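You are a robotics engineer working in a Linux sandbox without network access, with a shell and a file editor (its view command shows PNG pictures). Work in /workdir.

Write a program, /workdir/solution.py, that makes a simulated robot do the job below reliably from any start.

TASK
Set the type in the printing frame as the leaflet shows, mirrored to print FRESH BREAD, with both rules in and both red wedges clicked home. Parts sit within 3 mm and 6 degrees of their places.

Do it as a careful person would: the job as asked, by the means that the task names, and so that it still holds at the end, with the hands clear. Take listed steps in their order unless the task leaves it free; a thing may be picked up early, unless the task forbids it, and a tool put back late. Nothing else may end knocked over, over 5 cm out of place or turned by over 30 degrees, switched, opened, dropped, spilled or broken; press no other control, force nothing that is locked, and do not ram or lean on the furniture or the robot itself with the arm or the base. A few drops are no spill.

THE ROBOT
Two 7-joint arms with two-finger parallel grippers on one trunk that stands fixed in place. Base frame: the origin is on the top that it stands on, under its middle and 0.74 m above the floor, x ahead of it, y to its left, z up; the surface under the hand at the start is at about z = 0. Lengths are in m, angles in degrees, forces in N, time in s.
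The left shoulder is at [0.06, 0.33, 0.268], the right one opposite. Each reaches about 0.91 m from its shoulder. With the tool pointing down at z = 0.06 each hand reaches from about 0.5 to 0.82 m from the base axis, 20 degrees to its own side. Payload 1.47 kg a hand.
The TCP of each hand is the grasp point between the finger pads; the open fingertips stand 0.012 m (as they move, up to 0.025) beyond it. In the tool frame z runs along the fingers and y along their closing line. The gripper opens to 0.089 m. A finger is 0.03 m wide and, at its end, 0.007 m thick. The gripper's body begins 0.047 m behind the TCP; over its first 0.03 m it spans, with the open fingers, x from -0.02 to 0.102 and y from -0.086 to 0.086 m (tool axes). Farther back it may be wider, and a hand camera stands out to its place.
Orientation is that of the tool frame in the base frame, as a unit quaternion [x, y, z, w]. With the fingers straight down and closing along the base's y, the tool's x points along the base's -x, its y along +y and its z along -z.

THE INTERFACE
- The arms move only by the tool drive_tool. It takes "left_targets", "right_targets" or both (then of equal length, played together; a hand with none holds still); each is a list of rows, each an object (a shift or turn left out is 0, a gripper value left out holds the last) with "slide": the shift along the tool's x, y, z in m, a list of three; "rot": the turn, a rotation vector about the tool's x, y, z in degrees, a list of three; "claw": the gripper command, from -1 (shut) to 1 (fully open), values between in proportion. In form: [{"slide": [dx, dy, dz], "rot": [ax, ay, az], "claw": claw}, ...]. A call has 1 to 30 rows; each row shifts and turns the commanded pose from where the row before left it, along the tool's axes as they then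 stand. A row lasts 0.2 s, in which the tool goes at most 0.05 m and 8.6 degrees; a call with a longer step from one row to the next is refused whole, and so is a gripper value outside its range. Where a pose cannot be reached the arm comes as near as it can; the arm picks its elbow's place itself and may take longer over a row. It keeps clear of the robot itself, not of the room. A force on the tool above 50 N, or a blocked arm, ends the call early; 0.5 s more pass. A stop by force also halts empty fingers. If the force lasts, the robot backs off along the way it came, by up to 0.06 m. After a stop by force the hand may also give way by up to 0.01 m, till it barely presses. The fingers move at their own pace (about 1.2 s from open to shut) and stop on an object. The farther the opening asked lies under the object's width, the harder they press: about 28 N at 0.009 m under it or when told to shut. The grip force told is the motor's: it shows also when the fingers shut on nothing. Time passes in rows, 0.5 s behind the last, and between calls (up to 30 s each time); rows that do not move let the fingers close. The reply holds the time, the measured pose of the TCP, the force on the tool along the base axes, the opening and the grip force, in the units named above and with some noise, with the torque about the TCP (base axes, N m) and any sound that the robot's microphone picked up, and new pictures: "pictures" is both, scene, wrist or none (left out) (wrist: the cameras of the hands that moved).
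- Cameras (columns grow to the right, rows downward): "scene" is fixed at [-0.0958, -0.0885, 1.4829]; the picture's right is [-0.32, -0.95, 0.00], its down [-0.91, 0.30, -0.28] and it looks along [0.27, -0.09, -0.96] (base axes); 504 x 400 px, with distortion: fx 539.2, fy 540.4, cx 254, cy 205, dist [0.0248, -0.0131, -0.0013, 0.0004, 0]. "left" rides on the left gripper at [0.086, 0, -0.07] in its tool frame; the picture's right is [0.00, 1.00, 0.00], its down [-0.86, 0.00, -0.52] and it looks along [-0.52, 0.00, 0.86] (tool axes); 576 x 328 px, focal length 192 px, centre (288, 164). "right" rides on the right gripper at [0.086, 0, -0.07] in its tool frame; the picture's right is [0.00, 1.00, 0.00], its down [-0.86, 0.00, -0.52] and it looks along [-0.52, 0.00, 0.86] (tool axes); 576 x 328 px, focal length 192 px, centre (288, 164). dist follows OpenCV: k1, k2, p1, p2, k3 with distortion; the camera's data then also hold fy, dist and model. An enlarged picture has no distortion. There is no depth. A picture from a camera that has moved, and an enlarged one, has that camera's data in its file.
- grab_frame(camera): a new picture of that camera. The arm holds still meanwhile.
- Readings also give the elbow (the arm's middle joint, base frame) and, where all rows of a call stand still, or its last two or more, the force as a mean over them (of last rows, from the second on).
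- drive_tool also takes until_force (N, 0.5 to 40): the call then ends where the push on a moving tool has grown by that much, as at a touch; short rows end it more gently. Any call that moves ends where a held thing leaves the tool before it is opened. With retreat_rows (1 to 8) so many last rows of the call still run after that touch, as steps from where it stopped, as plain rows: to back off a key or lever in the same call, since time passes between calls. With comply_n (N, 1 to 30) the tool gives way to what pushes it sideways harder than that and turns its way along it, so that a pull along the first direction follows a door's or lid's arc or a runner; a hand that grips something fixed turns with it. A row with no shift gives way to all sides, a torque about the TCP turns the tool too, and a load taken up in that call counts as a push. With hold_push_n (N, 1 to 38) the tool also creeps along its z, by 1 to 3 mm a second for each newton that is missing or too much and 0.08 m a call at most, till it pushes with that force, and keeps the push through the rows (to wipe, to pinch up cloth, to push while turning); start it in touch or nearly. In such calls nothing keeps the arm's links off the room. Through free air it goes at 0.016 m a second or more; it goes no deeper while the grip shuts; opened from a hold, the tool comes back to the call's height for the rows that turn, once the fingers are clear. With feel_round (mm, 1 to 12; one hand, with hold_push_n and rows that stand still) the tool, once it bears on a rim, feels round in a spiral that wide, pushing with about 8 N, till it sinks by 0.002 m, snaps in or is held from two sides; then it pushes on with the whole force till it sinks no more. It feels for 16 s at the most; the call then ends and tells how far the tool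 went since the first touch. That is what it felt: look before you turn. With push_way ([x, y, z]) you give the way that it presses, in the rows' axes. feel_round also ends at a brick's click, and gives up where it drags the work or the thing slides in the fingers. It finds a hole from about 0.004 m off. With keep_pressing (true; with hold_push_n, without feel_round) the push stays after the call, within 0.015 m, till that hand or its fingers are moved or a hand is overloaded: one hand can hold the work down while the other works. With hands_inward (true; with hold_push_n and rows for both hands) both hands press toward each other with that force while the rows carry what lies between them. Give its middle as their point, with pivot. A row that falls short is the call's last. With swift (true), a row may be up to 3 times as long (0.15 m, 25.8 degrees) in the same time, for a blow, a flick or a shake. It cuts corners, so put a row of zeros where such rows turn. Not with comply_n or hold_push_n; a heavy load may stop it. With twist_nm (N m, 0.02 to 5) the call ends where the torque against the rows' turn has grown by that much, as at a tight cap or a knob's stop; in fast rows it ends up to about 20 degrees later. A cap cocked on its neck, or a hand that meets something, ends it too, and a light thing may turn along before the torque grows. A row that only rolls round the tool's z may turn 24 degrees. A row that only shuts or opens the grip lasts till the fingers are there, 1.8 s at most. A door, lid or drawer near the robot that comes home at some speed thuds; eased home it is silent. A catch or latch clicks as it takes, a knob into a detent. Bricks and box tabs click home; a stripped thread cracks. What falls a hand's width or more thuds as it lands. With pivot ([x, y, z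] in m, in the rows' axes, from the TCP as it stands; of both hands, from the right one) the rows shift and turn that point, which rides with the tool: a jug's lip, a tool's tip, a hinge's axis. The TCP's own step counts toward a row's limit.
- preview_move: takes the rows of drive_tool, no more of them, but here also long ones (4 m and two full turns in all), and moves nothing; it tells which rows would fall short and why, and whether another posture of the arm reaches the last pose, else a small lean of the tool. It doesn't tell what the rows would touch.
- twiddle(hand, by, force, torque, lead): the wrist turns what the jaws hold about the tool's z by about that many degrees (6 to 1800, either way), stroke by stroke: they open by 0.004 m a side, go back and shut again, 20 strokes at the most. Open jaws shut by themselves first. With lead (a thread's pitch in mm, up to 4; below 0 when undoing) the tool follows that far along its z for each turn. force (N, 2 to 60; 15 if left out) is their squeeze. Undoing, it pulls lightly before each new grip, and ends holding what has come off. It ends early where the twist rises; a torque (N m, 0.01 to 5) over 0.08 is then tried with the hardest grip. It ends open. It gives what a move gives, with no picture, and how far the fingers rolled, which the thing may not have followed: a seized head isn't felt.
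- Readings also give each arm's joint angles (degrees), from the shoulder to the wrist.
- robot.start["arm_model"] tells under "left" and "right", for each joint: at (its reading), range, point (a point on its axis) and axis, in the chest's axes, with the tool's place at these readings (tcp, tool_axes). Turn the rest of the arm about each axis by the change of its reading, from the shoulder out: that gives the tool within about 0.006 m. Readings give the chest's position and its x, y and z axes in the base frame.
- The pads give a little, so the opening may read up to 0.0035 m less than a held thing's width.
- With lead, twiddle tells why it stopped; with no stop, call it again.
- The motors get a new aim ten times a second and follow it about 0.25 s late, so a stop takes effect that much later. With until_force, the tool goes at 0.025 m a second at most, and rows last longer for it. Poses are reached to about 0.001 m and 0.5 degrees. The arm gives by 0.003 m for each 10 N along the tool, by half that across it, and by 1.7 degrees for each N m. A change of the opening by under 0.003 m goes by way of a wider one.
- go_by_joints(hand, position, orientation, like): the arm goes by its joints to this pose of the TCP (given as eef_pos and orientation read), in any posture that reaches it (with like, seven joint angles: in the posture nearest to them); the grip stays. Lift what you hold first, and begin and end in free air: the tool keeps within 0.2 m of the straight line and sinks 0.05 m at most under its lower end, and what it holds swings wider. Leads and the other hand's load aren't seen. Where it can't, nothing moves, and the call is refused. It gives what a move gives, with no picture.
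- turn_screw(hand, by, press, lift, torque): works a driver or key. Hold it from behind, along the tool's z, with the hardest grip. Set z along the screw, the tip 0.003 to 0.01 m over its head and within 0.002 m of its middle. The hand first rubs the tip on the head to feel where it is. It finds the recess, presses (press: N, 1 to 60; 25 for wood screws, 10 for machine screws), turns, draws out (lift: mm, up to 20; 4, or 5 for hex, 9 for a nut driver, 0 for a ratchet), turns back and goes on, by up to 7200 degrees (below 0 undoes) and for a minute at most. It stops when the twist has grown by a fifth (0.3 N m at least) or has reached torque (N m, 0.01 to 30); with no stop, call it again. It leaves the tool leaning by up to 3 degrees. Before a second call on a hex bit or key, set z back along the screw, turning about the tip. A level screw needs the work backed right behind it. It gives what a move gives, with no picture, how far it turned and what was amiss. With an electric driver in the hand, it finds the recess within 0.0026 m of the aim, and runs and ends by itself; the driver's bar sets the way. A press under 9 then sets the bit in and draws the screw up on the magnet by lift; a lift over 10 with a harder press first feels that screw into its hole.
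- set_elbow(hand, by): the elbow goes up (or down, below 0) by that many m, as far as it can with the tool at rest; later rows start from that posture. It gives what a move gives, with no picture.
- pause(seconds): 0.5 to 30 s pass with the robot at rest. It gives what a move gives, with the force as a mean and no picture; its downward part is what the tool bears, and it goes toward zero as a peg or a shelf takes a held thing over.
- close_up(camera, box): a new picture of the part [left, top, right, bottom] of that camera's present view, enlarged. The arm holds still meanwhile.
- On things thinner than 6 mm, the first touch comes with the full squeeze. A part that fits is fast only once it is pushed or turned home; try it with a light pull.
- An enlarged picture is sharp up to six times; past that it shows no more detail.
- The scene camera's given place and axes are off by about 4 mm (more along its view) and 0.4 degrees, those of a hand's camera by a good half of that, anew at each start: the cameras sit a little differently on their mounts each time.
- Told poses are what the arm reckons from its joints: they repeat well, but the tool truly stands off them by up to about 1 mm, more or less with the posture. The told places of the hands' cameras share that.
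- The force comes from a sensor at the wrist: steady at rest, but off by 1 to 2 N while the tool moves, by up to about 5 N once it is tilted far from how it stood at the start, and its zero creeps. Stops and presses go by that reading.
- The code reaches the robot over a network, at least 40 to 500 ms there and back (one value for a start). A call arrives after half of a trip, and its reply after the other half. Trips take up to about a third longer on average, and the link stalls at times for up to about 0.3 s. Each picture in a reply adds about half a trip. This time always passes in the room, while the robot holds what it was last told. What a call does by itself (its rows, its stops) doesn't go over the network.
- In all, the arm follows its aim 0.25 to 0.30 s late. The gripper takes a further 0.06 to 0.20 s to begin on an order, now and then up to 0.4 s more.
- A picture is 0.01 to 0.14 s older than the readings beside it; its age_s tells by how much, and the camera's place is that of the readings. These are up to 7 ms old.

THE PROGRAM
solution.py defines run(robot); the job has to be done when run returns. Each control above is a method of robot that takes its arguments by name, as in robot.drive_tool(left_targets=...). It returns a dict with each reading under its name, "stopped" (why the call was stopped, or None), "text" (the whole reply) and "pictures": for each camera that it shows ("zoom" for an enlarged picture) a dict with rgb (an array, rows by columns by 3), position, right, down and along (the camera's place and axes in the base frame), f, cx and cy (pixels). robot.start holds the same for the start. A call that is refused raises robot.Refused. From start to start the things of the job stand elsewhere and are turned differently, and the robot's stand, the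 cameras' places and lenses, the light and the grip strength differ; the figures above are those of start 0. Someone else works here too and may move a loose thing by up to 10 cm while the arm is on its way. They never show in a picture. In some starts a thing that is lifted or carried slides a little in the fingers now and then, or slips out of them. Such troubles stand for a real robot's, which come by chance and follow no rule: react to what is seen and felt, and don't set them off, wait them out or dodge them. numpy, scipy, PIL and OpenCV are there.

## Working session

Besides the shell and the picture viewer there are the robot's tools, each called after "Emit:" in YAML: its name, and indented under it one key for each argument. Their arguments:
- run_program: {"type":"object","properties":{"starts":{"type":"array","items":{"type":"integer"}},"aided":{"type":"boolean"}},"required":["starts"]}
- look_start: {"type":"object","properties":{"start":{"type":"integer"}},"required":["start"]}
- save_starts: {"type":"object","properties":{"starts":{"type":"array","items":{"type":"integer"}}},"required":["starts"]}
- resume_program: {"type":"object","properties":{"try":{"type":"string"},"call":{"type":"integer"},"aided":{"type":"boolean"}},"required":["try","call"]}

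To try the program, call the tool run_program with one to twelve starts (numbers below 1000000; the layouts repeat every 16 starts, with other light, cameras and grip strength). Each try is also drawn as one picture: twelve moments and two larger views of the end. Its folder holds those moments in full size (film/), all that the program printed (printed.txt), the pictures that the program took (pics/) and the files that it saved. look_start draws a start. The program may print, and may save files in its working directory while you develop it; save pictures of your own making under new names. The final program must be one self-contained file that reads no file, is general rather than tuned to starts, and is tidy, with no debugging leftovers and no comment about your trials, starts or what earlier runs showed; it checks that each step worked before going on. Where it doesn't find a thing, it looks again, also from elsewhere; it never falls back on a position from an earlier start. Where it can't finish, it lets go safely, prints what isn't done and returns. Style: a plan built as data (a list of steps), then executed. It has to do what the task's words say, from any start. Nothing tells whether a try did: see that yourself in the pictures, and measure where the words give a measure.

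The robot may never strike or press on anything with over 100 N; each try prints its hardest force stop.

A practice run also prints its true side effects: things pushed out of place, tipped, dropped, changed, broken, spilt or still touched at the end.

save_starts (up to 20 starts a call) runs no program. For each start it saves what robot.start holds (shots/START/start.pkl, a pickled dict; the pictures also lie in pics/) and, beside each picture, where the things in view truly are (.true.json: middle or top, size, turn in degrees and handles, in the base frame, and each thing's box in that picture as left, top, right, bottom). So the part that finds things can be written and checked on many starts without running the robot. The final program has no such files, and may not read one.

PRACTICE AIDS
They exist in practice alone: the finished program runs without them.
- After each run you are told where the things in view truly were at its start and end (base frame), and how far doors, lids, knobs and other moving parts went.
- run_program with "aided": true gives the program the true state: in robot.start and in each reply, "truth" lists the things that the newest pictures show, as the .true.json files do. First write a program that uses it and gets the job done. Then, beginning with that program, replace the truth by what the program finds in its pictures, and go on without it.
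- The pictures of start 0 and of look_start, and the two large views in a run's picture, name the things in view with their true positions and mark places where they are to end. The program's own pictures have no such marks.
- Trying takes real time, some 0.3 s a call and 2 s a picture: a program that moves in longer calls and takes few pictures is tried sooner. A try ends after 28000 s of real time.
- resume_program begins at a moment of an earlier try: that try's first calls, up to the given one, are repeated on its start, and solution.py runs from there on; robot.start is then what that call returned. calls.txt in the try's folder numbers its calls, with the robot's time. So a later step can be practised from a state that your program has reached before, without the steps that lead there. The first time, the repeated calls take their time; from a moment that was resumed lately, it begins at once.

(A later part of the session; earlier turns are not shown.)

Emit:
run_program:
  starts: [248,249,250,251,252,253,254,255,256,257,258,259]

```text
start 248: the program ran to its end; ended at 649 s after 528 calls; force stops 0; side effects: none; picture: runs/035_start248/film.png
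truly, at the start (base frame, m): letter f block middle [0.409, -0.292, 0.016], turned -177.0 degrees; letter r block middle [0.378, -0.502, 0.012], turned -10.0 degrees; letter s block middle [0.462, 0.024, 0.012], turned -98.0 degrees; letter h block middle [0.237, -0.331, 0.016], turned -92.0 degrees; letter b block middle [0.471, -0.081, 0.012], turned -40.0 degrees; letter r block middle [0.427, -0.392, 0.016], turned 130.0 degrees; letter e block middle [0.205, 0.496, 0.012], turned -115.0 degrees; letter a block middle [0.392, 0.157, 0.012], turned -30.0 degrees; letter d block middle [0.443, 0.395, 0.016], turned 161.0 degrees; line rule middle [0.131, 0.069, 0.012], turned 33.0 degrees; line rule middle [0.322, -0.159, 0.012], turned 0.0 degrees; locking wedge middle [0.311, -0.4, 0.015], turned 14.0 degrees; locking wedge middle [0.472, 0.157, 0.011], turned -116.0 degrees; letter p block middle [0.336, -0.242, 0.016], turned -176.0 degrees; type tray middle [0.332, -0.314, 0.006], turned -93.0 degrees; leaflet middle [0.639, -0.041, 0.133], turned -94.0 degrees
truly, at the end (base frame, m): letter f block middle [0.337, -0.069, 0.02], turned -90.0 degrees; letter r block middle [0.282, -0.04, 0.02], turned -90.0 degrees; letter e block middle [0.284, -0.01, 0.02], turned -90.0 degrees; letter s block middle [0.337, 0.021, 0.02], turned -90.0 degrees; letter h block middle [0.337, 0.051, 0.02], turned -90.0 degrees; letter b block middle [0.283, -0.071, 0.02], turned -90.0 degrees; letter r block middle [0.337, -0.04, 0.02], turned -90.0 degrees; letter e block middle [0.336, -0.009, 0.02], turned -90.0 degrees; letter a block middle [0.282, 0.022, 0.02], turned -90.0 degrees; letter d block middle [0.283, 0.054, 0.02], turned -90.0 degrees; line rule middle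 [0.24, -0.006, 0.02], turned -90.0 degrees; line rule middle [0.38, -0.007, 0.02], turned 90.0 degrees; locking wedge middle [0.337, 0.076, 0.019], turned 90.0 degrees; locking wedge middle [0.283, 0.081, 0.019], turned 90.0 degrees; letter o block middle [0.277, 0.397, 0.016], turned -90.0 degrees; type tray middle [0.355, 0.325, 0.006], turned -90.0 degrees
Trouble with the F in the far row: the F is no longer where it was.
FRESH BREAD is set and locked.

start 249: the program ran to its end; ended at 830 s after 614 calls; force stops 0; side effects: none; picture: runs/035_start249/film.png
truly, at the start (base frame, m): letter f block middle [0.293, -0.389, 0.016], turned -111.0 degrees; letter r block middle [0.474, -0.338, 0.012], turned 100.0 degrees; letter e block middle [0.154, -0.218, 0.012], turned 157.0 degrees; letter s block middle [0.402, 0.303, 0.016], turned -144.0 degrees; letter h block middle [0.375, -0.398, 0.016], turned -115.0 degrees; letter b block middle [0.376, -0.286, 0.016], turned -5.0 degrees; letter r block middle [0.229, -0.387, 0.016], turned -6.0 degrees; letter e block middle [0.329, 0.44, 0.012], turned -180.0 degrees; letter d block middle [0.241, 0.465, 0.012], turned -54.0 degrees; line rule middle [0.327, 0.09, 0.012], turned -19.0 degrees; line rule middle [0.431, -0.14, 0.012], turned 71.0 degrees; locking wedge middle [0.331, -0.545, 0.011], turned 175.0 degrees; locking wedge middle [0.451, -0.006, 0.011], turned 23.0 degrees; leaflet middle [0.589, -0.089, 0.133], turned -90.0 degrees; printed proof pad middle [0.59, -0.47, 0.003], turned -95.0 degrees; type tray middle [0.305, -0.375, 0.006], turned -90.0 degrees
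truly, at the end (base frame, m): letter f block middle [0.287, -0.119, 0.02], turned -90.0 degrees; letter r block middle [0.233, -0.09, 0.02], turned -90.0 degrees; letter e block middle [0.233, -0.06, 0.02], turned -90.0 degrees; letter s block middle [0.287, -0.03, 0.02], turned -90.0 degrees; letter h block middle [0.287, 0.0, 0.02], turned -90.0 degrees; letter b block middle [0.233, -0.121, 0.02], turned -90.0 degrees; letter r block middle [0.287, -0.089, 0.02], turned -90.0 degrees; letter e block middle [0.287, -0.059, 0.02], turned -90.0 degrees; letter a block middle [0.233, -0.029, 0.02], turned -90.0 degrees; letter d block middle [0.233, 0.004, 0.02], turned -90.0 degrees; line rule middle [0.191, -0.056, 0.02], turned 90.0 degrees; line rule middle [0.33, -0.056, 0.02], turned 90.0 degrees; locking wedge middle [0.287, 0.026, 0.019], turned -90.0 degrees; locking wedge middle [0.233, 0.03, 0.019], turned -91.0 degrees; type tray middle [0.305, -0.375, 0.006], turned -90.0 degrees; letter p block middle [0.305, -0.303, 0.016], turned -173.0 degrees
Trouble with the B in the near row: the B does not sit in the fingers as it should.
Trouble with the B in the near row: the B slipped out of the fingers.
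Trouble with the wedge in the far row: the fingers missed the wedge.
FRESH BREAD is set and locked.

start 250: the program ran to its end; ended at 843 s after 544 calls; force stops 0; side effects: none; picture: runs/035_start250/film.png
truly, at the start (base frame, m): letter f block middle [0.521, 0.026, 0.012], turned 112.0 degrees; letter r block middle [0.424, -0.158, 0.016], turned 16.0 degrees; letter e block middle [0.456, -0.039, 0.012], turned -73.0 degrees; letter s block middle [0.478, 0.091, 0.012], turned -59.0 degrees; letter h block middle [0.103, -0.154, 0.012], turned 138.0 degrees; letter b block middle [0.425, -0.428, 0.012], turned 68.0 degrees; letter r block middle [0.299, -0.401, 0.012], turned -53.0 degrees; letter e block middle [0.455, 0.527, 0.016], turned 108.0 degrees; letter a block middle [0.468, 0.199, 0.012], turned 128.0 degrees; letter d block middle [0.176, 0.301, 0.012], turned 23.0 degrees; line rule middle [0.336, 0.284, 0.012], turned -11.0 degrees; line rule middle [0.293, -0.069, 0.012], turned 9.0 degrees; locking wedge middle [0.272, -0.176, 0.015], turned 58.0 degrees; locking wedge middle [0.272, 0.429, 0.015], turned -160.0 degrees; leaflet middle [0.661, 0.086, 0.133], turned -90.0 degrees; letter p block middle [0.355, -0.153, 0.016], turned -173.0 degrees
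truly, at the end (base frame, m): letter f block middle [0.337, 0.031, 0.02], turned -90.0 degrees; letter r block middle [0.337, 0.06, 0.02], turned -90.0 degrees; letter e block middle [0.337, 0.091, 0.02], turned -90.0 degrees; letter s block middle [0.337, 0.12, 0.02], turned -90.0 degrees; letter h block middle [0.336, 0.151, 0.02], turned -90.0 degrees; letter b block middle [0.283, 0.029, 0.02], turned -90.0 degrees; letter r block middle [0.283, 0.06, 0.02], turned -90.0 degrees; letter e block middle [0.283, 0.091, 0.02], turned -90.0 degrees; letter a block middle [0.282, 0.121, 0.02], turned -90.0 degrees; letter d block middle [0.283, 0.154, 0.02], turned -90.0 degrees; line rule middle [0.24, 0.094, 0.02], turned -90.0 degrees; line rule middle [0.38, 0.094, 0.02], turned 90.0 degrees; locking wedge middle [0.337, 0.176, 0.019], turned 90.0 degrees; locking wedge middle [0.283, 0.181, 0.019], turned 90.0 degrees; letter o block middle [0.286, 0.525, 0.016], turned -83.0 degrees; type tray middle [0.372, 0.463, 0.006], turned -83.0 degrees
FRESH BREAD is set and locked.

start 251: the program ran to its end; ended at 641 s after 498 calls; force stops 0; side effects: none; picture: runs/035_start251/film.png
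truly, at the start (base frame, m): letter f block middle [0.307, -0.738, 0.012], turned -39.0 degrees; letter r block middle [0.534, -0.452, 0.012], turned -135.0 degrees; letter e block middle [0.436, -0.462, 0.012], turned -46.0 degrees; letter s block middle [0.445, 0.169, 0.016], turned -170.0 degrees; letter b block middle [0.218, -0.639, 0.016], turned -35.0 degrees; letter r block middle [0.162, -0.496, 0.016], turned -100.0 degrees; letter e block middle [0.294, 0.079, 0.016], turned 14.0 degrees; letter a block middle [0.133, -0.11, 0.012], turned -80.0 degrees; letter d block middle [0.413, 0.108, 0.016], turned 21.0 degrees; line rule middle [0.344, -0.055, 0.012], turned 1.0 degrees; line rule middle [0.341, -0.363, 0.012], turned -6.0 degrees; locking wedge middle [0.279, -0.505, 0.015], turned -173.0 degrees; locking wedge middle [0.392, 0.293, 0.015], turned 69.0 degrees; leaflet middle [0.629, -0.176, 0.133], turned -94.0 degrees; letter k block middle [0.353, 0.106, 0.016], turned -70.0 degrees; type tray middle [0.33, 0.175, 0.006], turned -72.0 degrees
truly, at the end (base frame, m): letter f block middle [0.337, -0.269, 0.02], turned -90.0 degrees; letter r block middle [0.283, -0.24, 0.02], turned -90.0 degrees; letter e block middle [0.337, -0.209, 0.02], turned -90.0 degrees; letter s block middle [0.337, -0.18, 0.02], turned -91.0 degrees; letter h block middle [0.337, -0.15, 0.02], turned -90.0 degrees; letter b block middle [0.283, -0.271, 0.02], turned -90.0 degrees; letter r block middle [0.337, -0.24, 0.02], turned -90.0 degrees; letter e block middle [0.283, -0.21, 0.02], turned -90.0 degrees; letter a block middle [0.283, -0.178, 0.02], turned -90.0 degrees; letter d block middle [0.283, -0.146, 0.02], turned -90.0 degrees; line rule middle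 [0.24, -0.205, 0.02], turned 90.0 degrees; line rule middle [0.379, -0.206, 0.02], turned 90.0 degrees; locking wedge middle [0.337, -0.124, 0.019], turned -90.0 degrees; locking wedge middle [0.283, -0.12, 0.019], turned -90.0 degrees; type tray middle [0.224, -0.551, 0.006], turned -97.0 degrees
FRESH BREAD is set and locked.

start 252: the program ran to its end; ended at 663 s after 520 calls; force stops 0; side effects: none; picture: runs/035_start252/film.png
truly, at the start (base frame, m): letter f block middle [0.451, -0.003, 0.012], turned -53.0 degrees; letter r block middle [0.163, -0.038, 0.012], turned -117.0 degrees; letter e block middle [0.489, -0.152, 0.012], turned 21.0 degrees; letter s block middle [0.158, 0.242, 0.012], turned -74.0 degrees; letter h block middle [0.141, -0.429, 0.012], turned -29.0 degrees; letter b block middle [0.358, -0.516, 0.012], turned -119.0 degrees; letter r block middle [0.296, -0.227, 0.016], turned -56.0 degrees; letter e block middle [0.24, 0.37, 0.012], turned -147.0 degrees; letter a block middle [0.464, 0.277, 0.016], turned 169.0 degrees; letter d block middle [0.449, 0.129, 0.012], turned -66.0 degrees; line rule middle [0.307, 0.145, 0.012], turned 5.0 degrees; line rule middle [0.372, -0.148, 0.012], turned 12.0 degrees; locking wedge middle [0.372, -0.346, 0.015], turned 81.0 degrees; locking wedge middle [0.137, 0.156, 0.011], turned -86.0 degrees; letter k block middle [0.387, 0.268, 0.016], turned -93.0 degrees; letter p block middle [0.376, -0.245, 0.016], turned -174.0 degrees
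truly, at the end (base frame, m): letter f block middle [0.337, -0.069, 0.02], turned -90.0 degrees; letter r block middle [0.283, -0.04, 0.02], turned -90.0 degrees; letter e block middle [0.337, -0.009, 0.02], turned -90.0 degrees; letter s block middle [0.337, 0.02, 0.02], turned -90.0 degrees; letter h block middle [0.337, 0.051, 0.02], turned -90.0 degrees; letter b block middle [0.283, -0.071, 0.02], turned -90.0 degrees; letter r block middle [0.337, -0.039, 0.02], turned -90.0 degrees; letter e block middle [0.283, -0.01, 0.02], turned -90.0 degrees; letter a block middle [0.283, 0.021, 0.02], turned -90.0 degrees; letter d block middle [0.284, 0.053, 0.02], turned -90.0 degrees; line rule middle [0.24, -0.006, 0.02], turned -90.0 degrees; line rule middle [0.38, -0.007, 0.02], turned 90.0 degrees; locking wedge middle [0.337, 0.076, 0.019], turned 90.0 degrees; locking wedge middle [0.283, 0.081, 0.019], turned 90.0 degrees; letter o block middle [0.323, 0.418, 0.016], turned -95.0 degrees; type tray middle [0.394, 0.34, 0.006], turned -95.0 degrees
FRESH BREAD is set and locked.

start 253: the program ran to its end; ended at 1464 s after 756 calls; force stops 0; side effects: none; picture: runs/035_start253/film.png
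truly, at the start (base frame, m): letter f block middle [0.51, -0.353, 0.012], turned -55.0 degrees; letter e block middle [0.436, -0.081, 0.012], turned 154.0 degrees; letter s block middle [0.6, 0.204, 0.012], turned 177.0 degrees; letter h block middle [0.29, -0.34, 0.016], turned 55.0 degrees; letter b block middle [0.384, -0.421, 0.016], turned 97.0 degrees; letter r block middle [0.201, -0.376, 0.012], turned -91.0 degrees; letter e block middle [0.11, 0.149, 0.012], turned -120.0 degrees; letter a block middle [0.458, 0.309, 0.016], turned 170.0 degrees; letter d block middle [0.457, 0.202, 0.016], turned 79.0 degrees; line rule middle [0.46, 0.025, 0.012], turned -26.0 degrees; line rule middle [0.406, -0.262, 0.012], turned 163.0 degrees; locking wedge middle [0.14, -0.236, 0.011], turned -101.0 degrees; locking wedge middle [0.179, -0.07, 0.011], turned 170.0 degrees; letter k block middle [0.355, 0.153, 0.016], turned -88.0 degrees; letter p block middle [0.355, -0.353, 0.016], turned -173.0 degrees; type tray middle [0.355, 0.225, 0.006], turned -90.0 degrees
truly, at the end (base frame, m): letter f block middle [0.336, -0.169, 0.02], turned -90.0 degrees; letter r block middle [0.337, -0.139, 0.02], turned -90.0 degrees; letter e block middle [0.337, -0.109, 0.02], turned -90.0 degrees; letter s block middle [0.337, -0.08, 0.02], turned -90.0 degrees; letter h block middle [0.336, -0.049, 0.02], turned -90.0 degrees; letter b block middle [0.283, -0.171, 0.02], turned -90.0 degrees; letter r block middle [0.283, -0.14, 0.02], turned -90.0 degrees; letter e block middle [0.283, -0.11, 0.02], turned -90.0 degrees; letter a block middle [0.284, -0.079, 0.02], turned -90.0 degrees; letter d block middle [0.284, -0.046, 0.02], turned -90.0 degrees; line rule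 middle [0.38, -0.106, 0.02], turned -90.0 degrees; line rule middle [0.24, -0.107, 0.02], turned -90.0 degrees; locking wedge middle [0.283, -0.019, 0.019], turned -90.0 degrees; locking wedge middle [0.337, -0.024, 0.019], turned -90.0 degrees; type tray middle [0.355, -0.425, 0.006], turned -90.0 degrees; letter p block middle [0.355, -0.353, 0.016], turned -173.0 degrees
Trouble with the E in the near row: the E slipped out of the fingers.
Trouble with the rule in the far slot: the rule slipped out of the fingers.
Trouble with the rule in the far slot: the rule is out of reach.
Trouble with the rule in the far slot: the rule is out of reach.
Trouble with the rule in the far slot: the left hand was stopped on its way.
Trouble with the rule in the far slot: the rule is out of reach.
Trouble with the rule in the far slot: the rule is out of reach.
Trouble with the rule in the far slot: the left hand was stopped on its way.
FRESH BREAD is set and locked.

start 254: the program ran to its end; ended at 979 s after 604 calls; force stops 0; side effects: none; picture: runs/035_start254/film.png
truly, at the start (base frame, m): letter f block middle [0.463, -0.139, 0.012], turned 151.0 degrees; letter r block middle [0.224, -0.623, 0.012], turned -96.0 degrees; letter e block middle [0.165, -0.097, 0.012], turned -108.0 degrees; letter s block middle [0.471, 0.285, 0.016], turned 63.0 degrees; letter h block middle [0.405, -0.439, 0.016], turned -159.0 degrees; letter b block middle [0.521, -0.317, 0.012], turned -88.0 degrees; letter r block middle [0.304, -0.506, 0.016], turned -81.0 degrees; letter e block middle [0.504, 0.015, 0.012], turned 96.0 degrees; letter a block middle [0.298, 0.272, 0.016], turned 125.0 degrees; letter d block middle [0.386, 0.313, 0.016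], turned -178.0 degrees; line rule middle [0.422, -0.006, 0.012], turned 112.0 degrees; line rule middle [0.461, -0.257, 0.012], turned -169.0 degrees; locking wedge middle [0.25, -0.511, 0.015], turned -44.0 degrees; locking wedge middle [0.141, 0.172, 0.011], turned 38.0 degrees; letter k block middle [0.366, 0.194, 0.016], turned -99.0 degrees; letter p block middle [0.355, -0.353, 0.016], turned -173.0 degrees
truly, at the end (base frame, m): letter f block middle [0.336, -0.169, 0.02], turned -90.0 degrees; letter r block middle [0.283, -0.14, 0.02], turned -90.0 degrees; letter e block middle [0.337, -0.109, 0.02], turned -90.0 degrees; letter s block middle [0.337, -0.08, 0.02], turned -90.0 degrees; letter h block middle [0.337, -0.049, 0.02], turned -91.0 degrees; letter b block middle [0.283, -0.171, 0.02], turned -90.0 degrees; letter r block middle [0.338, -0.14, 0.02], turned -90.0 degrees; letter e block middle [0.283, -0.11, 0.02], turned -90.0 degrees; letter a block middle [0.283, -0.079, 0.02], turned -90.0 degrees; letter d block middle [0.284, -0.047, 0.02], turned -90.0 degrees; line rule middle [0.24, -0.106, 0.02], turned 90.0 degrees; line rule middle [0.38, -0.106, 0.02], turned -90.0 degrees; locking wedge middle [0.337, -0.024, 0.019], turned 89.0 degrees; locking wedge middle [0.283, -0.019, 0.019], turned 90.0 degrees; type tray middle [0.355, -0.425, 0.006], turned -90.0 degrees; letter o block middle [0.318, 0.35, 0.016], turned -101.0 degrees
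Trouble with the R in the far row: the R slipped out of the fingers.
Trouble with the rule in the near slot: the rule lies otherwise than it did.
FRESH BREAD is set and locked.

start 255: the program ran to its end; ended at 709 s after 557 calls; force stops 0; side effects: none; picture: runs/035_start255/film.png
truly, at the start (base frame, m): letter f block middle [0.081, -0.541, 0.012], turned 84.0 degrees; letter r block middle [0.405, -0.244, 0.012], turned 103.0 degrees; letter e block middle [0.312, -0.608, 0.012], turned -73.0 degrees; letter s block middle [0.415, -0.014, 0.012], turned -87.0 degrees; letter h block middle [0.006, -0.435, 0.012], turned 50.0 degrees; letter b block middle [0.202, -0.619, 0.012], turned 28.0 degrees; letter r block middle [0.425, -0.339, 0.015], turned 86.0 degrees; letter e block middle [0.338, 0.301, 0.016], turned -139.0 degrees; letter a block middle [0.217, 0.413, 0.012], turned 103.0 degrees; letter d block middle [0.038, 0.093, 0.012], turned 107.0 degrees; line rule middle [0.044, -0.16, 0.012], turned -74.0 degrees; line rule middle [0.379, -0.124, 0.012], turned -56.0 degrees; locking wedge middle [0.308, -0.508, 0.015], turned 81.0 degrees; locking wedge middle [0.417, 0.211, 0.011], turned -173.0 degrees; leaflet middle [0.561, -0.097, 0.133], turned -91.0 degrees; letter k block middle [0.255, 0.153, 0.016], turned -88.0 degrees
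truly, at the end (base frame, m): letter f block middle [0.237, -0.169, 0.02], turned -90.0 degrees; letter r block middle [0.237, -0.14, 0.02], turned -90.0 degrees; letter e block middle [0.237, -0.11, 0.02], turned -90.0 degrees; letter s block middle [0.237, -0.08, 0.02], turned -90.0 degrees; letter h block middle [0.237, -0.05, 0.02], turned -90.0 degrees; letter b block middle [0.183, -0.171, 0.02], turned -90.0 degrees; letter r block middle [0.183, -0.14, 0.02], turned -90.0 degrees; letter e block middle [0.183, -0.11, 0.02], turned -90.0 degrees; letter a block middle [0.183, -0.079, 0.02], turned -90.0 degrees; letter d block middle [0.184, -0.046, 0.02], turned -90.0 degrees; line rule middle [0.14, -0.106, 0.02], turned -90.0 degrees; line rule middle [0.279, -0.106, 0.02], turned -90.0 degrees; locking wedge middle [0.183, -0.02, 0.019], turned -90.0 degrees; locking wedge middle [0.237, -0.024, 0.019], turned 90.0 degrees; type tray middle [0.255, -0.425, 0.006], turned -90.0 degrees; letter p block middle [0.255, -0.353, 0.016], turned -173.0 degrees
FRESH BREAD is set and locked.

start 256: the program ran to its end; ended at 702 s after 512 calls; force stops 0; side effects: none; picture: runs/035_start256/film.png
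truly, at the start (base frame, m): letter f block middle [0.442, -0.507, 0.016], turned -84.0 degrees; letter r block middle [0.434, -0.594, 0.016], turned -112.0 degrees; letter e block middle [0.182, -0.511, 0.012], turned 30.0 degrees; letter s block middle [0.381, -0.049, 0.012], turned -71.0 degrees; letter h block middle [0.401, -0.713, 0.012], turned 143.0 degrees; letter b block middle [0.235, -0.379, 0.012], turned 166.0 degrees; letter r block middle [0.459, -0.452, 0.016], turned 77.0 degrees; letter e block middle [0.562, 0.123, 0.012], turned -136.0 degrees; letter a block middle [0.338, 0.131, 0.016], turned -49.0 degrees; letter d block middle [0.115, 0.099, 0.012], turned -110.0 degrees; line rule middle [0.187, -0.081, 0.012], turned 37.0 degrees; line rule middle [0.409, -0.343, 0.012], turned 25.0 degrees; locking wedge middle [0.117, -0.517, 0.011], turned 129.0 degrees; locking wedge middle [0.423, 0.158, 0.015], turned 42.0 degrees; leaflet middle [0.623, -0.241, 0.133], turned -90.0 degrees; letter k block middle [0.355, 0.053, 0.016], turned -88.0 degrees
truly, at the end (base frame, m): letter f block middle [0.337, -0.269, 0.02], turned -90.0 degrees; letter r block middle [0.282, -0.24, 0.02], turned -90.0 degrees; letter e block middle [0.283, -0.21, 0.02], turned -90.0 degrees; letter s block middle [0.338, -0.18, 0.02], turned -90.0 degrees; letter h block middle [0.337, -0.149, 0.02], turned -90.0 degrees; letter b block middle [0.283, -0.271, 0.02], turned -90.0 degrees; letter r block middle [0.337, -0.24, 0.02], turned -90.0 degrees; letter e block middle [0.337, -0.21, 0.02], turned -90.0 degrees; letter a block middle [0.284, -0.179, 0.02], turned -90.0 degrees; letter d block middle [0.283, -0.146, 0.02], turned -90.0 degrees; line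 rule middle [0.38, -0.206, 0.02], turned 90.0 degrees; line rule middle [0.24, -0.206, 0.02], turned 90.0 degrees; locking wedge middle [0.283, -0.12, 0.019], turned -91.0 degrees; locking wedge middle [0.337, -0.124, 0.019], turned 90.0 degrees; type tray middle [0.355, -0.525, 0.006], turned -90.0 degrees; letter p block middle [0.355, -0.453, 0.016], turned -173.0 degrees
Trouble with the wedge in the near row: the right hand falls short of the wedge.
Trouble with the wedge in the near row: the right hand falls short of the wedge.
FRESH BREAD is set and locked.

start 257: the program ran to its end; ended at 898 s after 704 calls; force stops 0; side effects: none; picture: runs/035_start257/film.png
truly, at the start (base frame, m): letter f block middle [0.282, -0.174, 0.016], turned 6.0 degrees; letter r block middle [0.388, -0.096, 0.016], turned -56.0 degrees; letter e block middle [0.091, -0.215, 0.012], turned -79.0 degrees; letter s block middle [0.236, 0.473, 0.016], turned 41.0 degrees; letter h block middle [0.063, -0.082, 0.012], turned 158.0 degrees; letter b block middle [0.324, -0.381, 0.012], turned -49.0 degrees; letter r block middle [0.339, -0.266, 0.016], turned -22.0 degrees; letter a block middle [0.386, 0.421, 0.016], turned 59.0 degrees; letter d block middle [0.401, 0.562, 0.016], turned -56.0 degrees; line rule middle [0.395, 0.144, 0.012], turned -104.0 degrees; line rule middle [0.38, 0.01, 0.012], turned 3.0 degrees; locking wedge middle [0.515, -0.059, 0.011], turned 72.0 degrees; locking wedge middle [0.398, 0.514, 0.015], turned -88.0 degrees; letter k block middle [0.32, 0.42, 0.016], turned -84.0 degrees; letter p block middle [0.305, -0.103, 0.016], turned -173.0 degrees; type tray middle [0.315, 0.492, 0.006], turned -86.0 degrees
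truly, at the end (base frame, m): letter f block middle [0.287, 0.081, 0.02], turned -90.0 degrees; letter r block middle [0.287, 0.11, 0.02], turned -90.0 degrees; letter e block middle [0.233, 0.141, 0.02], turned -90.0 degrees; letter s block middle [0.287, 0.17, 0.02], turned -90.0 degrees; letter h block middle [0.287, 0.201, 0.02], turned -90.0 degrees; letter b block middle [0.233, 0.079, 0.02], turned -90.0 degrees; letter r block middle [0.233, 0.11, 0.02], turned -90.0 degrees; letter e block middle [0.287, 0.141, 0.02], turned -90.0 degrees; letter a block middle [0.233, 0.172, 0.02], turned -90.0 degrees; letter d block middle [0.233, 0.205, 0.02], turned -90.0 degrees; line rule middle [0.33, 0.144, 0.02], turned -90.0 degrees; line rule middle [0.191, 0.145, 0.02], turned 90.0 degrees; locking wedge middle [0.233, 0.23, 0.019], turned 90.0 degrees; locking wedge middle [0.287, 0.226, 0.019], turned 90.0 degrees; letter o block middle [0.232, 0.558, 0.016], turned -86.0 degrees; type tray middle [0.315, 0.492, 0.006], turned -86.0 degrees
Trouble with the rule in the far slot: the fingers missed the rule.
Trouble with the rule in the far slot: the rule slipped out of the fingers.
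FRESH BREAD is set and locked.

start 258: the program ran to its end; ended at 611 s after 486 calls; force stops 0; side effects: none; picture: runs/035_start258/film.png
truly, at the start (base frame, m): letter f block middle [0.442, -0.614, 0.016], turned -6.0 degrees; letter r block middle [0.295, -0.358, 0.012], turned 142.0 degrees; letter e block middle [0.446, -0.327, 0.012], turned 170.0 degrees; letter s block middle [0.133, -0.006, 0.012], turned 89.0 degrees; letter h block middle [0.521, -0.441, 0.012], turned 164.0 degrees; letter b block middle [0.306, -0.543, 0.016], turned -49.0 degrees; letter r block middle [0.516, -0.567, 0.015], turned -44.0 degrees; letter e block middle [0.291, 0.175, 0.016], turned 91.0 degrees; letter a block middle [0.291, 0.073, 0.016], turned -3.0 degrees; line rule middle [0.416, -0.034, 0.012], turned 2.0 degrees; line rule middle [0.475, -0.199, 0.012], turned -121.0 degrees; locking wedge middle [0.236, -0.365, 0.011], turned -87.0 degrees; locking wedge middle [0.079, 0.091, 0.011], turned 20.0 degrees; letter p block middle [0.355, -0.453, 0.016], turned -173.0 degrees; type tray middle [0.355, -0.525, 0.006], turned -90.0 degrees; letter k block middle [0.225, 0.064, 0.016], turned -94.0 degrees
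truly, at the end (base frame, m): letter f block middle [0.337, -0.269, 0.02], turned -90.0 degrees; letter r block middle [0.337, -0.24, 0.02], turned -90.0 degrees; letter e block middle [0.337, -0.209, 0.02], turned -90.0 degrees; letter s block middle [0.337, -0.18, 0.02], turned -90.0 degrees; letter h block middle [0.337, -0.15, 0.02], turned -90.0 degrees; letter b block middle [0.283, -0.271, 0.02], turned -90.0 degrees; letter r block middle [0.282, -0.24, 0.02], turned -90.0 degrees; letter e block middle [0.283, -0.21, 0.02], turned -90.0 degrees; letter a block middle [0.282, -0.179, 0.02], turned -90.0 degrees; letter d block middle [0.283, -0.146, 0.02], turned -90.0 degrees; line rule middle [0.38, -0.206, 0.02], turned -90.0 degrees; line rule middle [0.24, -0.206, 0.02], turned -90.0 degrees; locking wedge middle [0.337, -0.124, 0.019], turned 90.0 degrees; locking wedge middle [0.283, -0.12, 0.019], turned 90.0 degrees; type tray middle [0.355, -0.525, 0.006], turned -90.0 degrees; letter p block middle [0.355, -0.453, 0.016], turned -173.0 degrees
FRESH BREAD is set and locked.

start 259: the program ran to its end; ended at 829 s after 715 calls; force stops 0; side effects: none; picture: runs/035_start259/film.png
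truly, at the start (base frame, m): letter f block middle [0.313, 0.028, 0.012], turned -178.0 degrees; letter r block middle [0.39, -0.133, 0.016], turned 114.0 degrees; letter e block middle [0.418, 0.078, 0.012], turned 51.0 degrees; letter s block middle [0.464, 0.236, 0.012], turned 179.0 degrees; letter h block middle [0.097, -0.118, 0.012], turned -134.0 degrees; letter b block middle [0.47, -0.303, 0.012], turned -153.0 degrees; letter r block middle [0.265, -0.169, 0.016], turned -169.0 degrees; letter e block middle [0.433, 0.585, 0.016], turned 111.0 degrees; letter a block middle [0.238, 0.508, 0.016], turned -105.0 degrees; letter d block middle [0.272, 0.364, 0.012], turned -7.0 degrees; line rule middle [0.405, 0.339, 0.012], turned 153.0 degrees; line rule middle [0.142, 0.083, 0.012], turned 77.0 degrees; locking wedge middle [0.202, -0.279, 0.011], turned -74.0 degrees; locking wedge middle [0.182, 0.206, 0.011], turned -56.0 degrees; letter p block middle [0.355, -0.053, 0.016], turned -173.0 degrees; type tray middle [0.355, -0.125, 0.006], turned -90.0 degrees
truly, at the end (base frame, m): letter f block middle [0.336, 0.131, 0.02], turned -90.0 degrees; letter r block middle [0.283, 0.16, 0.02], turned -90.0 degrees; letter e block middle [0.283, 0.19, 0.02], turned -90.0 degrees; letter s block middle [0.337, 0.22, 0.02], turned -90.0 degrees; letter h block middle [0.337, 0.251, 0.02], turned -90.0 degrees; letter b block middle [0.282, 0.129, 0.02], turned -90.0 degrees; letter r block middle [0.337, 0.161, 0.02], turned -90.0 degrees; letter e block middle [0.337, 0.191, 0.02], turned -90.0 degrees; letter a block middle [0.283, 0.221, 0.02], turned -90.0 degrees; letter d block middle [0.282, 0.253, 0.02], turned -90.0 degrees; line rule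 middle [0.38, 0.194, 0.02], turned 90.0 degrees; line rule middle [0.24, 0.193, 0.02], turned 90.0 degrees; locking wedge middle [0.283, 0.281, 0.019], turned -90.0 degrees; locking wedge middle [0.337, 0.276, 0.019], turned -90.0 degrees; letter o block middle [0.26, 0.604, 0.016], turned -89.0 degrees; type tray middle [0.34, 0.534, 0.006], turned -89.0 degrees
Trouble with the S in the far row: the S slipped out of the fingers.
Trouble with the wedge in the far row: the fingers missed the wedge.
FRESH BREAD is set and locked.
```

```bash
cd /workdir/runs; ls 035_start253 035_start253/film; head -5 035_start253/calls.txt; for d in 035_*; do echo -n "$d $(grep -c -i 'snap\|click' $d/calls.txt) ; "; done; echo; tail -230 035_start253/calls.txt | cut -c1-160 | awk 'NR%1==0' | head -230
```

```text
035_start253:
calls.txt
film
film.png
pics
printed.txt
solution.py

035_start253/film:
00_0s.png
01_57s.png
02_93s.png
03_152s.png
04_241s.png
05_336s.png
06_516s.png
07_673s.png
08_828s.png
09_1025s.png
10_1211s.png
11_1464s.png
1 0.3 s preview_move
2 7.3 s drive_tool
3 8.9 s drive_tool
4 9.3 s preview_move
5 16.3 s drive_tool
035_start248 0 ; 035_start249 0 ; 035_start250 0 ; 035_start251 0 ; 035_start252 0 ; 035_start253 0 ; 035_start254 0 ; 035_start255 0 ; 035_start256 0 ; 035_start257 0 ; 035_start258 0 ; 035_start259 0 ; 
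527 836.2 s preview_move
528 842.8 s drive_tool
529 843.3 s preview_move
530 847.5 s drive_tool
531 847.9 s close_up
532 848.6 s preview_move
533 852.1 s drive_tool
534 852.6 s close_up
535 866.3 s preview_move
536 866.8 s preview_move
537 868.8 s drive_tool
538 869.2 s preview_move
539 871.4 s drive_tool
540 871.8 s close_up
541 874.1 s drive_tool
542 876.5 s drive_tool
543 878.0 s drive_tool
544 879.6 s drive_tool
545 880.1 s preview_move
546 884.9 s drive_tool
547 886.5 s drive_tool
548 889.2 s drive_tool
549 890.5 s drive_tool
550 892.7 s drive_tool
551 923.2 s preview_move
552 928.4 s drive_tool
553 928.8 s preview_move
554 935.0 s drive_tool
555 935.4 s close_up
556 936.3 s close_up
557 937.0 s close_up
558 967.6 s preview_move
559 973.1 s drive_tool
560 973.6 s preview_move
561 978.2 s drive_tool
562 980.1 s drive_tool
563 980.6 s close_up
564 981.5 s close_up
565 982.3 s close_up
566 983.6 s preview_move
567 988.2 s drive_tool
568 988.7 s preview_move
569 995.7 s drive_tool
570 998.3 s drive_tool
571 998.7 s close_up
572 999.4 s preview_move
573 1003.8 s drive_tool
574 1004.4 s preview_move
575 1010.9 s drive_tool
576 1011.4 s preview_move
577 1016.1 s drive_tool
578 1016.5 s close_up
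579 1017.4 s close_up
580 1018.2 s close_up
581 1018.9 s close_up
582 1020.3 s preview_move
583 1024.8 s drive_tool
584 1025.3 s preview_move
585 1032.3 s drive_tool
586 1034.9 s drive_tool
587 1035.3 s close_up
588 1036.0 s preview_move
589 1039.6 s drive_tool
590 1040.0 s close_up
591 1040.8 s preview_move
592 1047.9 s drive_tool
593 1049.1 s drive_tool
594 1049.6 s preview_move
595 1054.7 s drive_tool
596 1055.1 s close_up
597 1055.8 s preview_move
598 1059.3 s drive_tool
599 1059.8 s close_up
600 1074.8 s preview_move
601 1075.3 s preview_move
602 1077.3 s drive_tool
603 1077.7 s preview_move
604 1080.9 s drive_tool
605 1081.3 s close_up
606 1083.5 s drive_tool
607 1085.9 s drive_tool
608 1087.5 s drive_tool
609 1089.3 s drive_tool
610 1089.8 s preview_move
611 1094.5 s drive_tool
612 1096.1 s drive_tool
613 1100.1 s drive_tool
614 1101.7 s drive_tool
615 1103.9 s drive_tool
616 1104.3 s preview_move
617 1109.7 s drive_tool
618 1114.1 s go_by_joints
619 1144.5 s preview_move
620 1149.9 s drive_tool
621 1150.3 s close_up
622 1151.1 s close_up
623 1151.8 s close_up
624 1182.4 s preview_move
625 1188.7 s drive_tool
626 1189.2 s preview_move
627 1193.7 s drive_tool
628 1195.7 s drive_tool
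629 1196.2 s close_up
630 1197.0 s close_up
631 1197.7 s close_up
632 1198.7 s preview_move
633 1203.3 s drive_tool
634 1203.8 s preview_move
635 1210.8 s drive_tool
636 1213.5 s drive_tool
637 1214.1 s preview_move
638 1221.1 s drive_tool
639 1223.7 s drive_tool
640 1224.1 s preview_move
641 1228.7 s drive_tool
642 1229.2 s close_up
643 1230.0 s close_up
644 1230.7 s close_up
645 1231.7 s preview_move
646 1236.5 s drive_tool
647 1236.9 s preview_move
648 1243.5 s drive_tool
649 1243.9 s close_up
650 1244.6 s preview_move
651 1251.0 s drive_tool
652 1251.4 s preview_move
653 1255.6 s drive_tool
654 1256.0 s close_up
655 1256.7 s preview_move
656 1260.3 s drive_tool
657 1260.7 s close_up
658 1261.4 s preview_move
659 1264.9 s drive_tool
660 1265.4 s close_up
661 1275.8 s preview_move
662 1282.8 s drive_tool
663 1284.2 s drive_tool
664 1284.6 s preview_move
665 1285.1 s preview_move
666 1287.3 s drive_tool
667 1287.7 s preview_move
668 1293.1 s drive_tool
669 1293.5 s close_up
670 1295.5 s drive_tool
671 1297.9 s drive_tool
672 1299.5 s drive_tool
673 1301.4 s drive_tool
674 1301.9 s preview_move
675 1305.0 s drive_tool
676 1305.5 s close_up
677 1306.1 s close_up
678 1308.8 s drive_tool
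679 1310.6 s drive_tool
680 1311.7 s drive_tool
681 1312.9 s drive_tool
682 1314.1 s drive_tool
683 1317.1 s drive_tool
684 1319.1 s drive_tool
685 1320.5 s drive_tool
686 1323.5 s drive_tool
687 1323.9 s close_up
688 1324.6 s close_up
689 1325.4 s preview_move
690 1331.8 s drive_tool
691 1332.2 s preview_move
692 1332.7 s preview_move
693 1334.7 s drive_tool
694 1335.1 s preview_move
695 1340.3 s drive_tool
696 1340.7 s close_up
697 1342.9 s drive_tool
698 1345.4 s drive_tool
699 1347.0 s drive_tool
700 1349.0 s drive_tool
701 1349.5 s preview_move
702 1353.6 s drive_tool
703 1355.2 s drive_tool
704 1359.1 s drive_tool
705 1360.8 s drive_tool
706 1363.0 s drive_tool
707 1363.5 s preview_move
708 1368.7 s drive_tool
709 1372.9 s go_by_joints
710 1376.1 s preview_move
711 1376.6 s preview_move
712 1378.3 s drive_tool
713 1378.8 s preview_move
714 1386.2 s drive_tool
715 1388.0 s drive_tool
716 1388.5 s close_up
717 1390.8 s drive_tool
718 1393.1 s drive_tool
719 1394.9 s drive_tool
720 1396.9 s drive_tool
721 1397.4 s preview_move
722 1402.8 s drive_tool
723 1404.3 s drive_tool
724 1408.2 s drive_tool
725 1409.8 s drive_tool
726 1412.0 s drive_tool
727 1412.5 s preview_move
728 1413.0 s preview_move
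729 1414.7 s drive_tool
730 1415.2 s preview_move
731 1421.3 s drive_tool
732 1421.8 s close_up
733 1423.7 s drive_tool
734 1426.1 s drive_tool
735 1427.9 s drive_tool
736 1429.7 s drive_tool
737 1430.1 s preview_move
738 1434.1 s drive_tool
739 1434.5 s close_up
740 1435.2 s close_up
741 1437.0 s drive_tool
742 1438.8 s drive_tool
743 1440.0 s drive_tool
744 1442.9 s drive_tool
745 1444.8 s drive_tool
746 1446.4 s drive_tool
747 1448.6 s drive_tool
748 1449.0 s close_up
749 1449.7 s close_up
750 1450.5 s preview_move
751 1452.0 s drive_tool
752 1454.2 s drive_tool
753 1454.7 s close_up
754 1455.3 s close_up
755 1457.2 s preview_move
756 1463.6 s drive_tool
```

View /workdir/runs/035_start253/film.png

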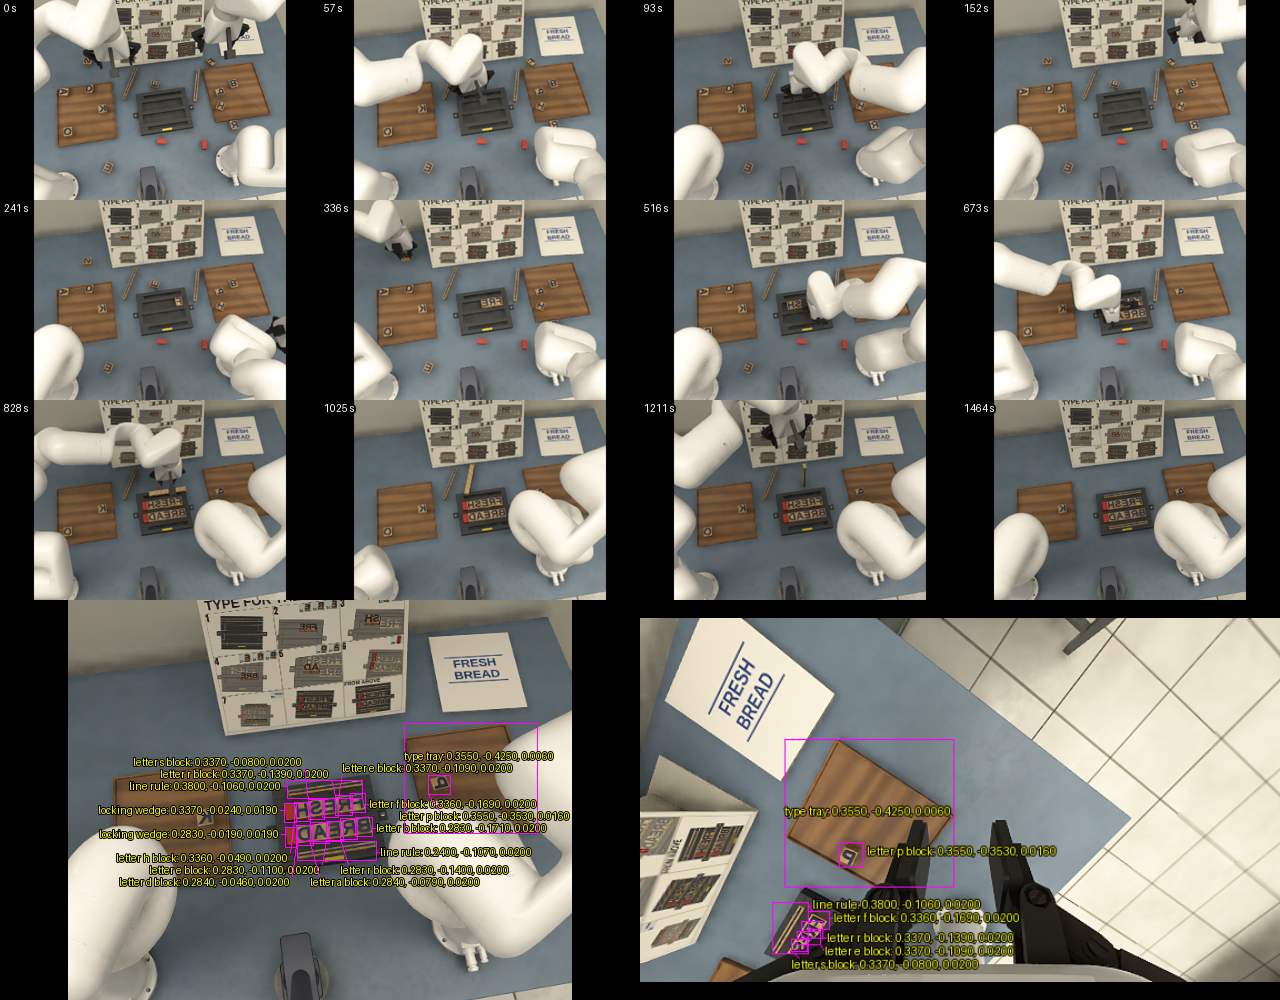

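```bash
cd /workdir/dev; cat res.py; echo ------; cat drop.py; echo ------; cat top.py; echo -----; cat t29.py; sed -n 500,528p ../runs/035_start253/calls.txt; ls ../runs/035_start253/pics | tail -120 | head -70 | tr '\n' ' '
```

```text
# ---- harness: goes on from the end state of an earlier try
def run(robot):
    robot.start = pickle.load(open('/workdir/shots/%d/start.pkl' % START, 'rb'))
    job = Job(robot, places_in_order())
    reply = robot.pause(seconds=0.5)
    D = pickle.load(open('/workdir/runs/%s/dump.pkl' % RUN, 'rb'))
    T = job.table
    T.frame, T.leaflet = D['frame'], D['leaflet']
    T.loose = [Part(k, p) for k, p in D['loose']]
    T.set = {Place(k, po, x): Part(k, p) for k, po, x, p in D['set']}
    for p in D['pics']:
        t = p['told']
        if p['who'][0] == 'scan':
            T.views.append(View(dict(rgb=cv2.imdecode(p['jpg'], -1), position=t[:3, 3], right=t[:3, 0], down=t[:3, 1], along=t[:3, 2], f=p['f'], cx=p['centre'][0] + .5, cy=p['centre'][1] + .5), p['mount'], p['screens']))
    mounts = []
    for p in D['pics']:
        if not np.allclose(p['mount'], np.eye(4)) and not any(np.allclose(p['mount'], m) for m in mounts): mounts.append(p['mount'])
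    for a in job.arms:
        a.note(reply)
        line = [l for l in open('/workdir/runs/%s/log.txt' % RUN) if 'mount' in l][job.arms.index(a)]
        first = np.array(line.split('[')[1].split(']')[0].split(), float) / 1000
        a.mount = min(mounts, key=lambda m: np.linalg.norm(m[:3, 3] - first))
    try:
        for place in [p for p in job.places if p not in T.set][:COUNT]:
            job.set_part(place)
        job.clear_hands()
    except Exception:
        _p(traceback.format_exc()); raise
    finally:
        pickle.dump(dict(pics=_PICS, fits=_LOG['fits'], frame=T.frame, leaflet=T.leaflet, loose=[(p.kind, p.pose) for p in T.loose], set=[(k.kind, k.pocket, k.x, p.pose) for k, p in T.set.items()]), open('dump.pkl', 'wb'))
------

# ---- harness: lets the load fall at random moments of a carry
import random
_RND = random.Random(None)
_DROPPED = {}
_go = Job.go
def _go2(self, arm, tool, tries=12):
    if arm.load and sum(_DROPPED.values()) < MAXDROPS and _DROPPED.get(arm.load.kind, 0) < PERKIND.get(arm.load.kind, 1) and _RND.random() < CHANCE.get(arm.load.kind, 0.6):
        poses = self.route(arm, tool, tries=tries)
        if poses:
            _DROPPED[arm.load.kind] = _DROPPED.get(arm.load.kind, 0) + 1
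            n = max(1, int(round(len(poses) * _RND.uniform(0.3, 1.0))))
            rows = rows_along([arm.tool, *poses[:n]], 0.048)
            rows[max(0, len(rows) - 2)]['claw'] = float(2 * (arm.opening + 0.008) / WIDEST - 1)
            arm.drive(rows); arm.drive([{}] * 2); arm.open_to(0)
            _p('DROP', arm.load.kind, _fmt(arm.tool), 'frame-local', carry(inverse(self.table.frame), arm.tool[:3, 3]) * 1000)
            self.check_load(arm)
    return _go(self, arm, tool, tries)
Job.go = _go2
MAXDROPS, PERKIND, CHANCE = 12, {'wedge': 2, 'rule': 2, 'R': 1}, {'wedge': 0.8, 'rule': 0.8}
------

# ---- harness: goes on from a moment of an earlier try, and drops the load on the set type
import random
_RND = random.Random(SEED)
_DROPPED, _LAST = {}, [None]
class Stuck(Exception): pass
_ins = Job.insert
def _ins2(self, arm, place):
    if _DROPPED.get(place, 0) < TIMES.get(place.kind, 0):
        for _ in range(30):
            other = _RND.choice(list(self.table.set.values()))
            spot = other.pose[:3, 3] + [_RND.uniform(-.02, .02), _RND.uniform(-.015, .015), 0]
            spot[2] = carrying_height(place.kind)
            pose = pose_of(spot, _RND.uniform(0, 360))
            lean = _RND.choice(LEANS)
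            if lean:
                a = _RND.uniform(0, 360) if place.kind != 'rule' else _RND.choice((0, 180))
                pose = raised(pose, 0.012) @ pose_of(yaw=a) @ pose_of(roll=lean) @ pose_of(yaw=-a)
            tool = pose @ inverse(arm.load.pose)
            if self.strain(arm, tool, arm.opening) < 9 and self.route(arm, tool):
                break
        _DROPPED[place] = _DROPPED.get(place, 0) + 1
        self.travel(arm, tool)
        arm.open_to(arm.opening + 0.01); arm.drive([{}] * 2); arm.rise(0.004 + (0.02 if lean else 0)); arm.open_to(0)
        _p('DROP', place, 'lean', lean, _fmt(pose), 'frame-local', carry(inverse(self.table.frame), spot) * 1000)
        _LAST[0] = (arm.reply['clock'], place.kind, spot)
        arm.look(around(spot, 0.08))
        self.check_load(arm)
    return _ins(self, arm, place)
Job.insert = _ins2
_enl3 = Arm.enlarge
def _enl4(self, window, screens=()):
    if _LAST[0] and self.reply['clock'] > _LAST[0][0] + CAP: raise Stuck()
    return _enl3(self, window, screens)
Arm.enlarge = _enl4
class Spy:
    def __init__(self, robot): self.__dict__['robot'] = robot; self.__dict__['said'] = set()
    def __getattr__(self, name):
        f = getattr(self.robot, name)
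        if name != 'close_up': return f
        def g(**k):
            r = f(**k)
            if _LAST[0]:
                for t in r.get('truth', []):
                    key = str({k: v for k, v in t.items() if k != 'box'})
                    c = t.get('centre')
                    if c and np.hypot(c[0] - _LAST[0][2][0], c[1] - _LAST[0][2][1]) < 0.08 and key not in self.said:
                        self.said.add(key); _p('TRUTH', key[:220])
            return r
        return g
def run(robot):
    robot.start = pickle.load(open('/workdir/shots/%d/start.pkl' % START, 'rb'))
    job = Job(Spy(robot), places_in_order())
    reply = robot.pause(seconds=0.5)
    D = pickle.load(open('/workdir/runs/%s/dump.pkl' % RUN, 'rb'))
    T = job.table
    T.frame, T.leaflet = D['frame'], D['leaflet']
    T.set = {Place(k, po, x): Part(k, p) for k, po, x, p in D['set'][:DONE]}
    mounts = []
    for p in D['pics']:
        if not np.allclose(p['mount'], np.eye(4)) and not any(np.allclose(p['mount'], m) for m in mounts): mounts.append(p['mount'])
    for a in job.arms:
        a.note(reply)
        line = [l for l in open('/workdir/runs/%s/log.txt' % RUN) if 'mount' in l][job.arms.index(a)]
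        first = np.array(line.split('[')[1].split(']')[0].split(), float) / 1000
        a.mount = min(mounts, key=lambda m: np.linalg.norm(m[:3, 3] - first))
    try:
        for place in [p for p in job.places if p not in T.set][:COUNT]:
            _LAST[0] = None
            job.set_part(place)
        _LAST[0] = None
        job.proofread() if len(T.set) == 14 else None
        job.clear_hands()
    except (Stuck, Trouble):
        _p(traceback.format_exc())
    finally:
        pickle.dump(dict(pics=_PICS, fits=_LOG['fits'], frame=T.frame, leaflet=T.leaflet, loose=[(p.kind, p.pose) for p in T.loose], set=[(k.kind, k.pocket, k.x, p.pose) for k, p in T.set.items()]), open('dump.pkl', 'wb'))
-----
from d import *
import sys,time
class R:
    start=pickle.load(open('/workdir/shots/4/start.pkl','rb'))
    Refused=KeyError
def job_of(run):
    D=dump(run); job=Job(R(),places_in_order()); T=job.table
    T.frame,T.leaflet=D['frame'],D['leaflet']; T.loose=[Part(k,p) for k,p in D['loose']]
    T.set={Place(k,po,x):Part(k,p) for k,po,x,p in D['set']}
    T.views=[view_of(p) for p in D['pics'] if 'scan' in p['who']]
    return job,D
if __name__=='__main__':
    job,D=job_of('018_start20'); T=job.table
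    S=T.lying('S')[0]; print(offset_of(inverse(T.frame)@S.pose)*np.r_[1000,1000,1000,57.3,57.3,57.3])
    for turn in (0,90,180,270):
        for pitch in (0,-12,12,-24,24):
            h=Hold('S','foot',turn,pitch); f=[x for sp in (-0.004,SPARE) for x in finger_boxes(S.pose@h.tool,h.width+sp)]
            print(turn,pitch,'%.1f'%(1000*clearance(f,T.low(S))),[round(job.strain(a,S.pose@h.tool,h.width+SPARE,S),1) for a in job.arms])
    n=len(D['pics']); w=[view_of(D['pics'][i]) for i in range(n) if D['pics'][i]['who'][1]=='identify'][-4:]
    v.montage([overlay(x,'S',S.pose) for x in w],2,'/tmp/a.png',0.6,[0,1,2,3])
500 791.6 s drive_tool
501 792.8 s drive_tool
502 793.2 s preview_move
503 798.2 s drive_tool
504 798.9 s preview_move
505 803.4 s drive_tool
506 805.8 s drive_tool
507 806.2 s close_up
508 807.1 s close_up
509 807.9 s close_up
510 808.8 s close_up
511 809.5 s close_up
512 810.5 s close_up
513 811.5 s close_up
514 812.2 s close_up
515 813.2 s close_up
516 814.0 s close_up
517 815.2 s preview_move
518 819.6 s drive_tool
519 820.1 s preview_move
520 827.1 s drive_tool
521 828.5 s drive_tool
522 830.4 s drive_tool
523 830.9 s close_up
524 831.5 s preview_move
525 835.1 s drive_tool
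526 835.5 s close_up
527 836.2 s preview_move
528 842.8 s drive_tool
536_zoom.json 536_zoom.png 545_zoom.json 545_zoom.png 559_zoom.json 559_zoom.png 560_zoom.json 560_zoom.png 561_zoom.json 561_zoom.png 562_zoom.json 562_zoom.png 563_zoom.json 563_zoom.png 564_zoom.json 564_zoom.png 565_zoom.json 565_zoom.png 566_zoom.json 566_zoom.png 567_zoom.json 567_zoom.png 568_zoom.json 568_zoom.png 576_zoom.json 576_zoom.png 579_zoom.json 579_zoom.png 584_zoom.json 584_zoom.png 587_zoom.json 587_zoom.png 593_zoom.json 593_zoom.png 610_zoom.json 610_zoom.png 611_zoom.json 611_zoom.png 612_zoom.json 612_zoom.png 619_zoom.json 619_zoom.png 620_zoom.json 620_zoom.png 621_zoom.json 621_zoom.png 627_zoom.json 627_zoom.png 634_zoom.json 634_zoom.png 635_zoom.json 635_zoom.png 636_zoom.json 636_zoom.png 637_zoom.json 637_zoom.png 644_zoom.json 644_zoom.png 647_zoom.json 647_zoom.png 653_zoom.json 653_zoom.png 656_zoom.json 656_zoom.png 663_zoom.json 663_zoom.png 680_zoom.json 680_zoom.png 681_zoom.json 681_zoom.png 
```

Emit:
save_starts:
  starts: [253]

```text
shots/253: start.pkl, pics/000_scene.true.json, pics/000_right.true.json, pics/000_left.true.json
```

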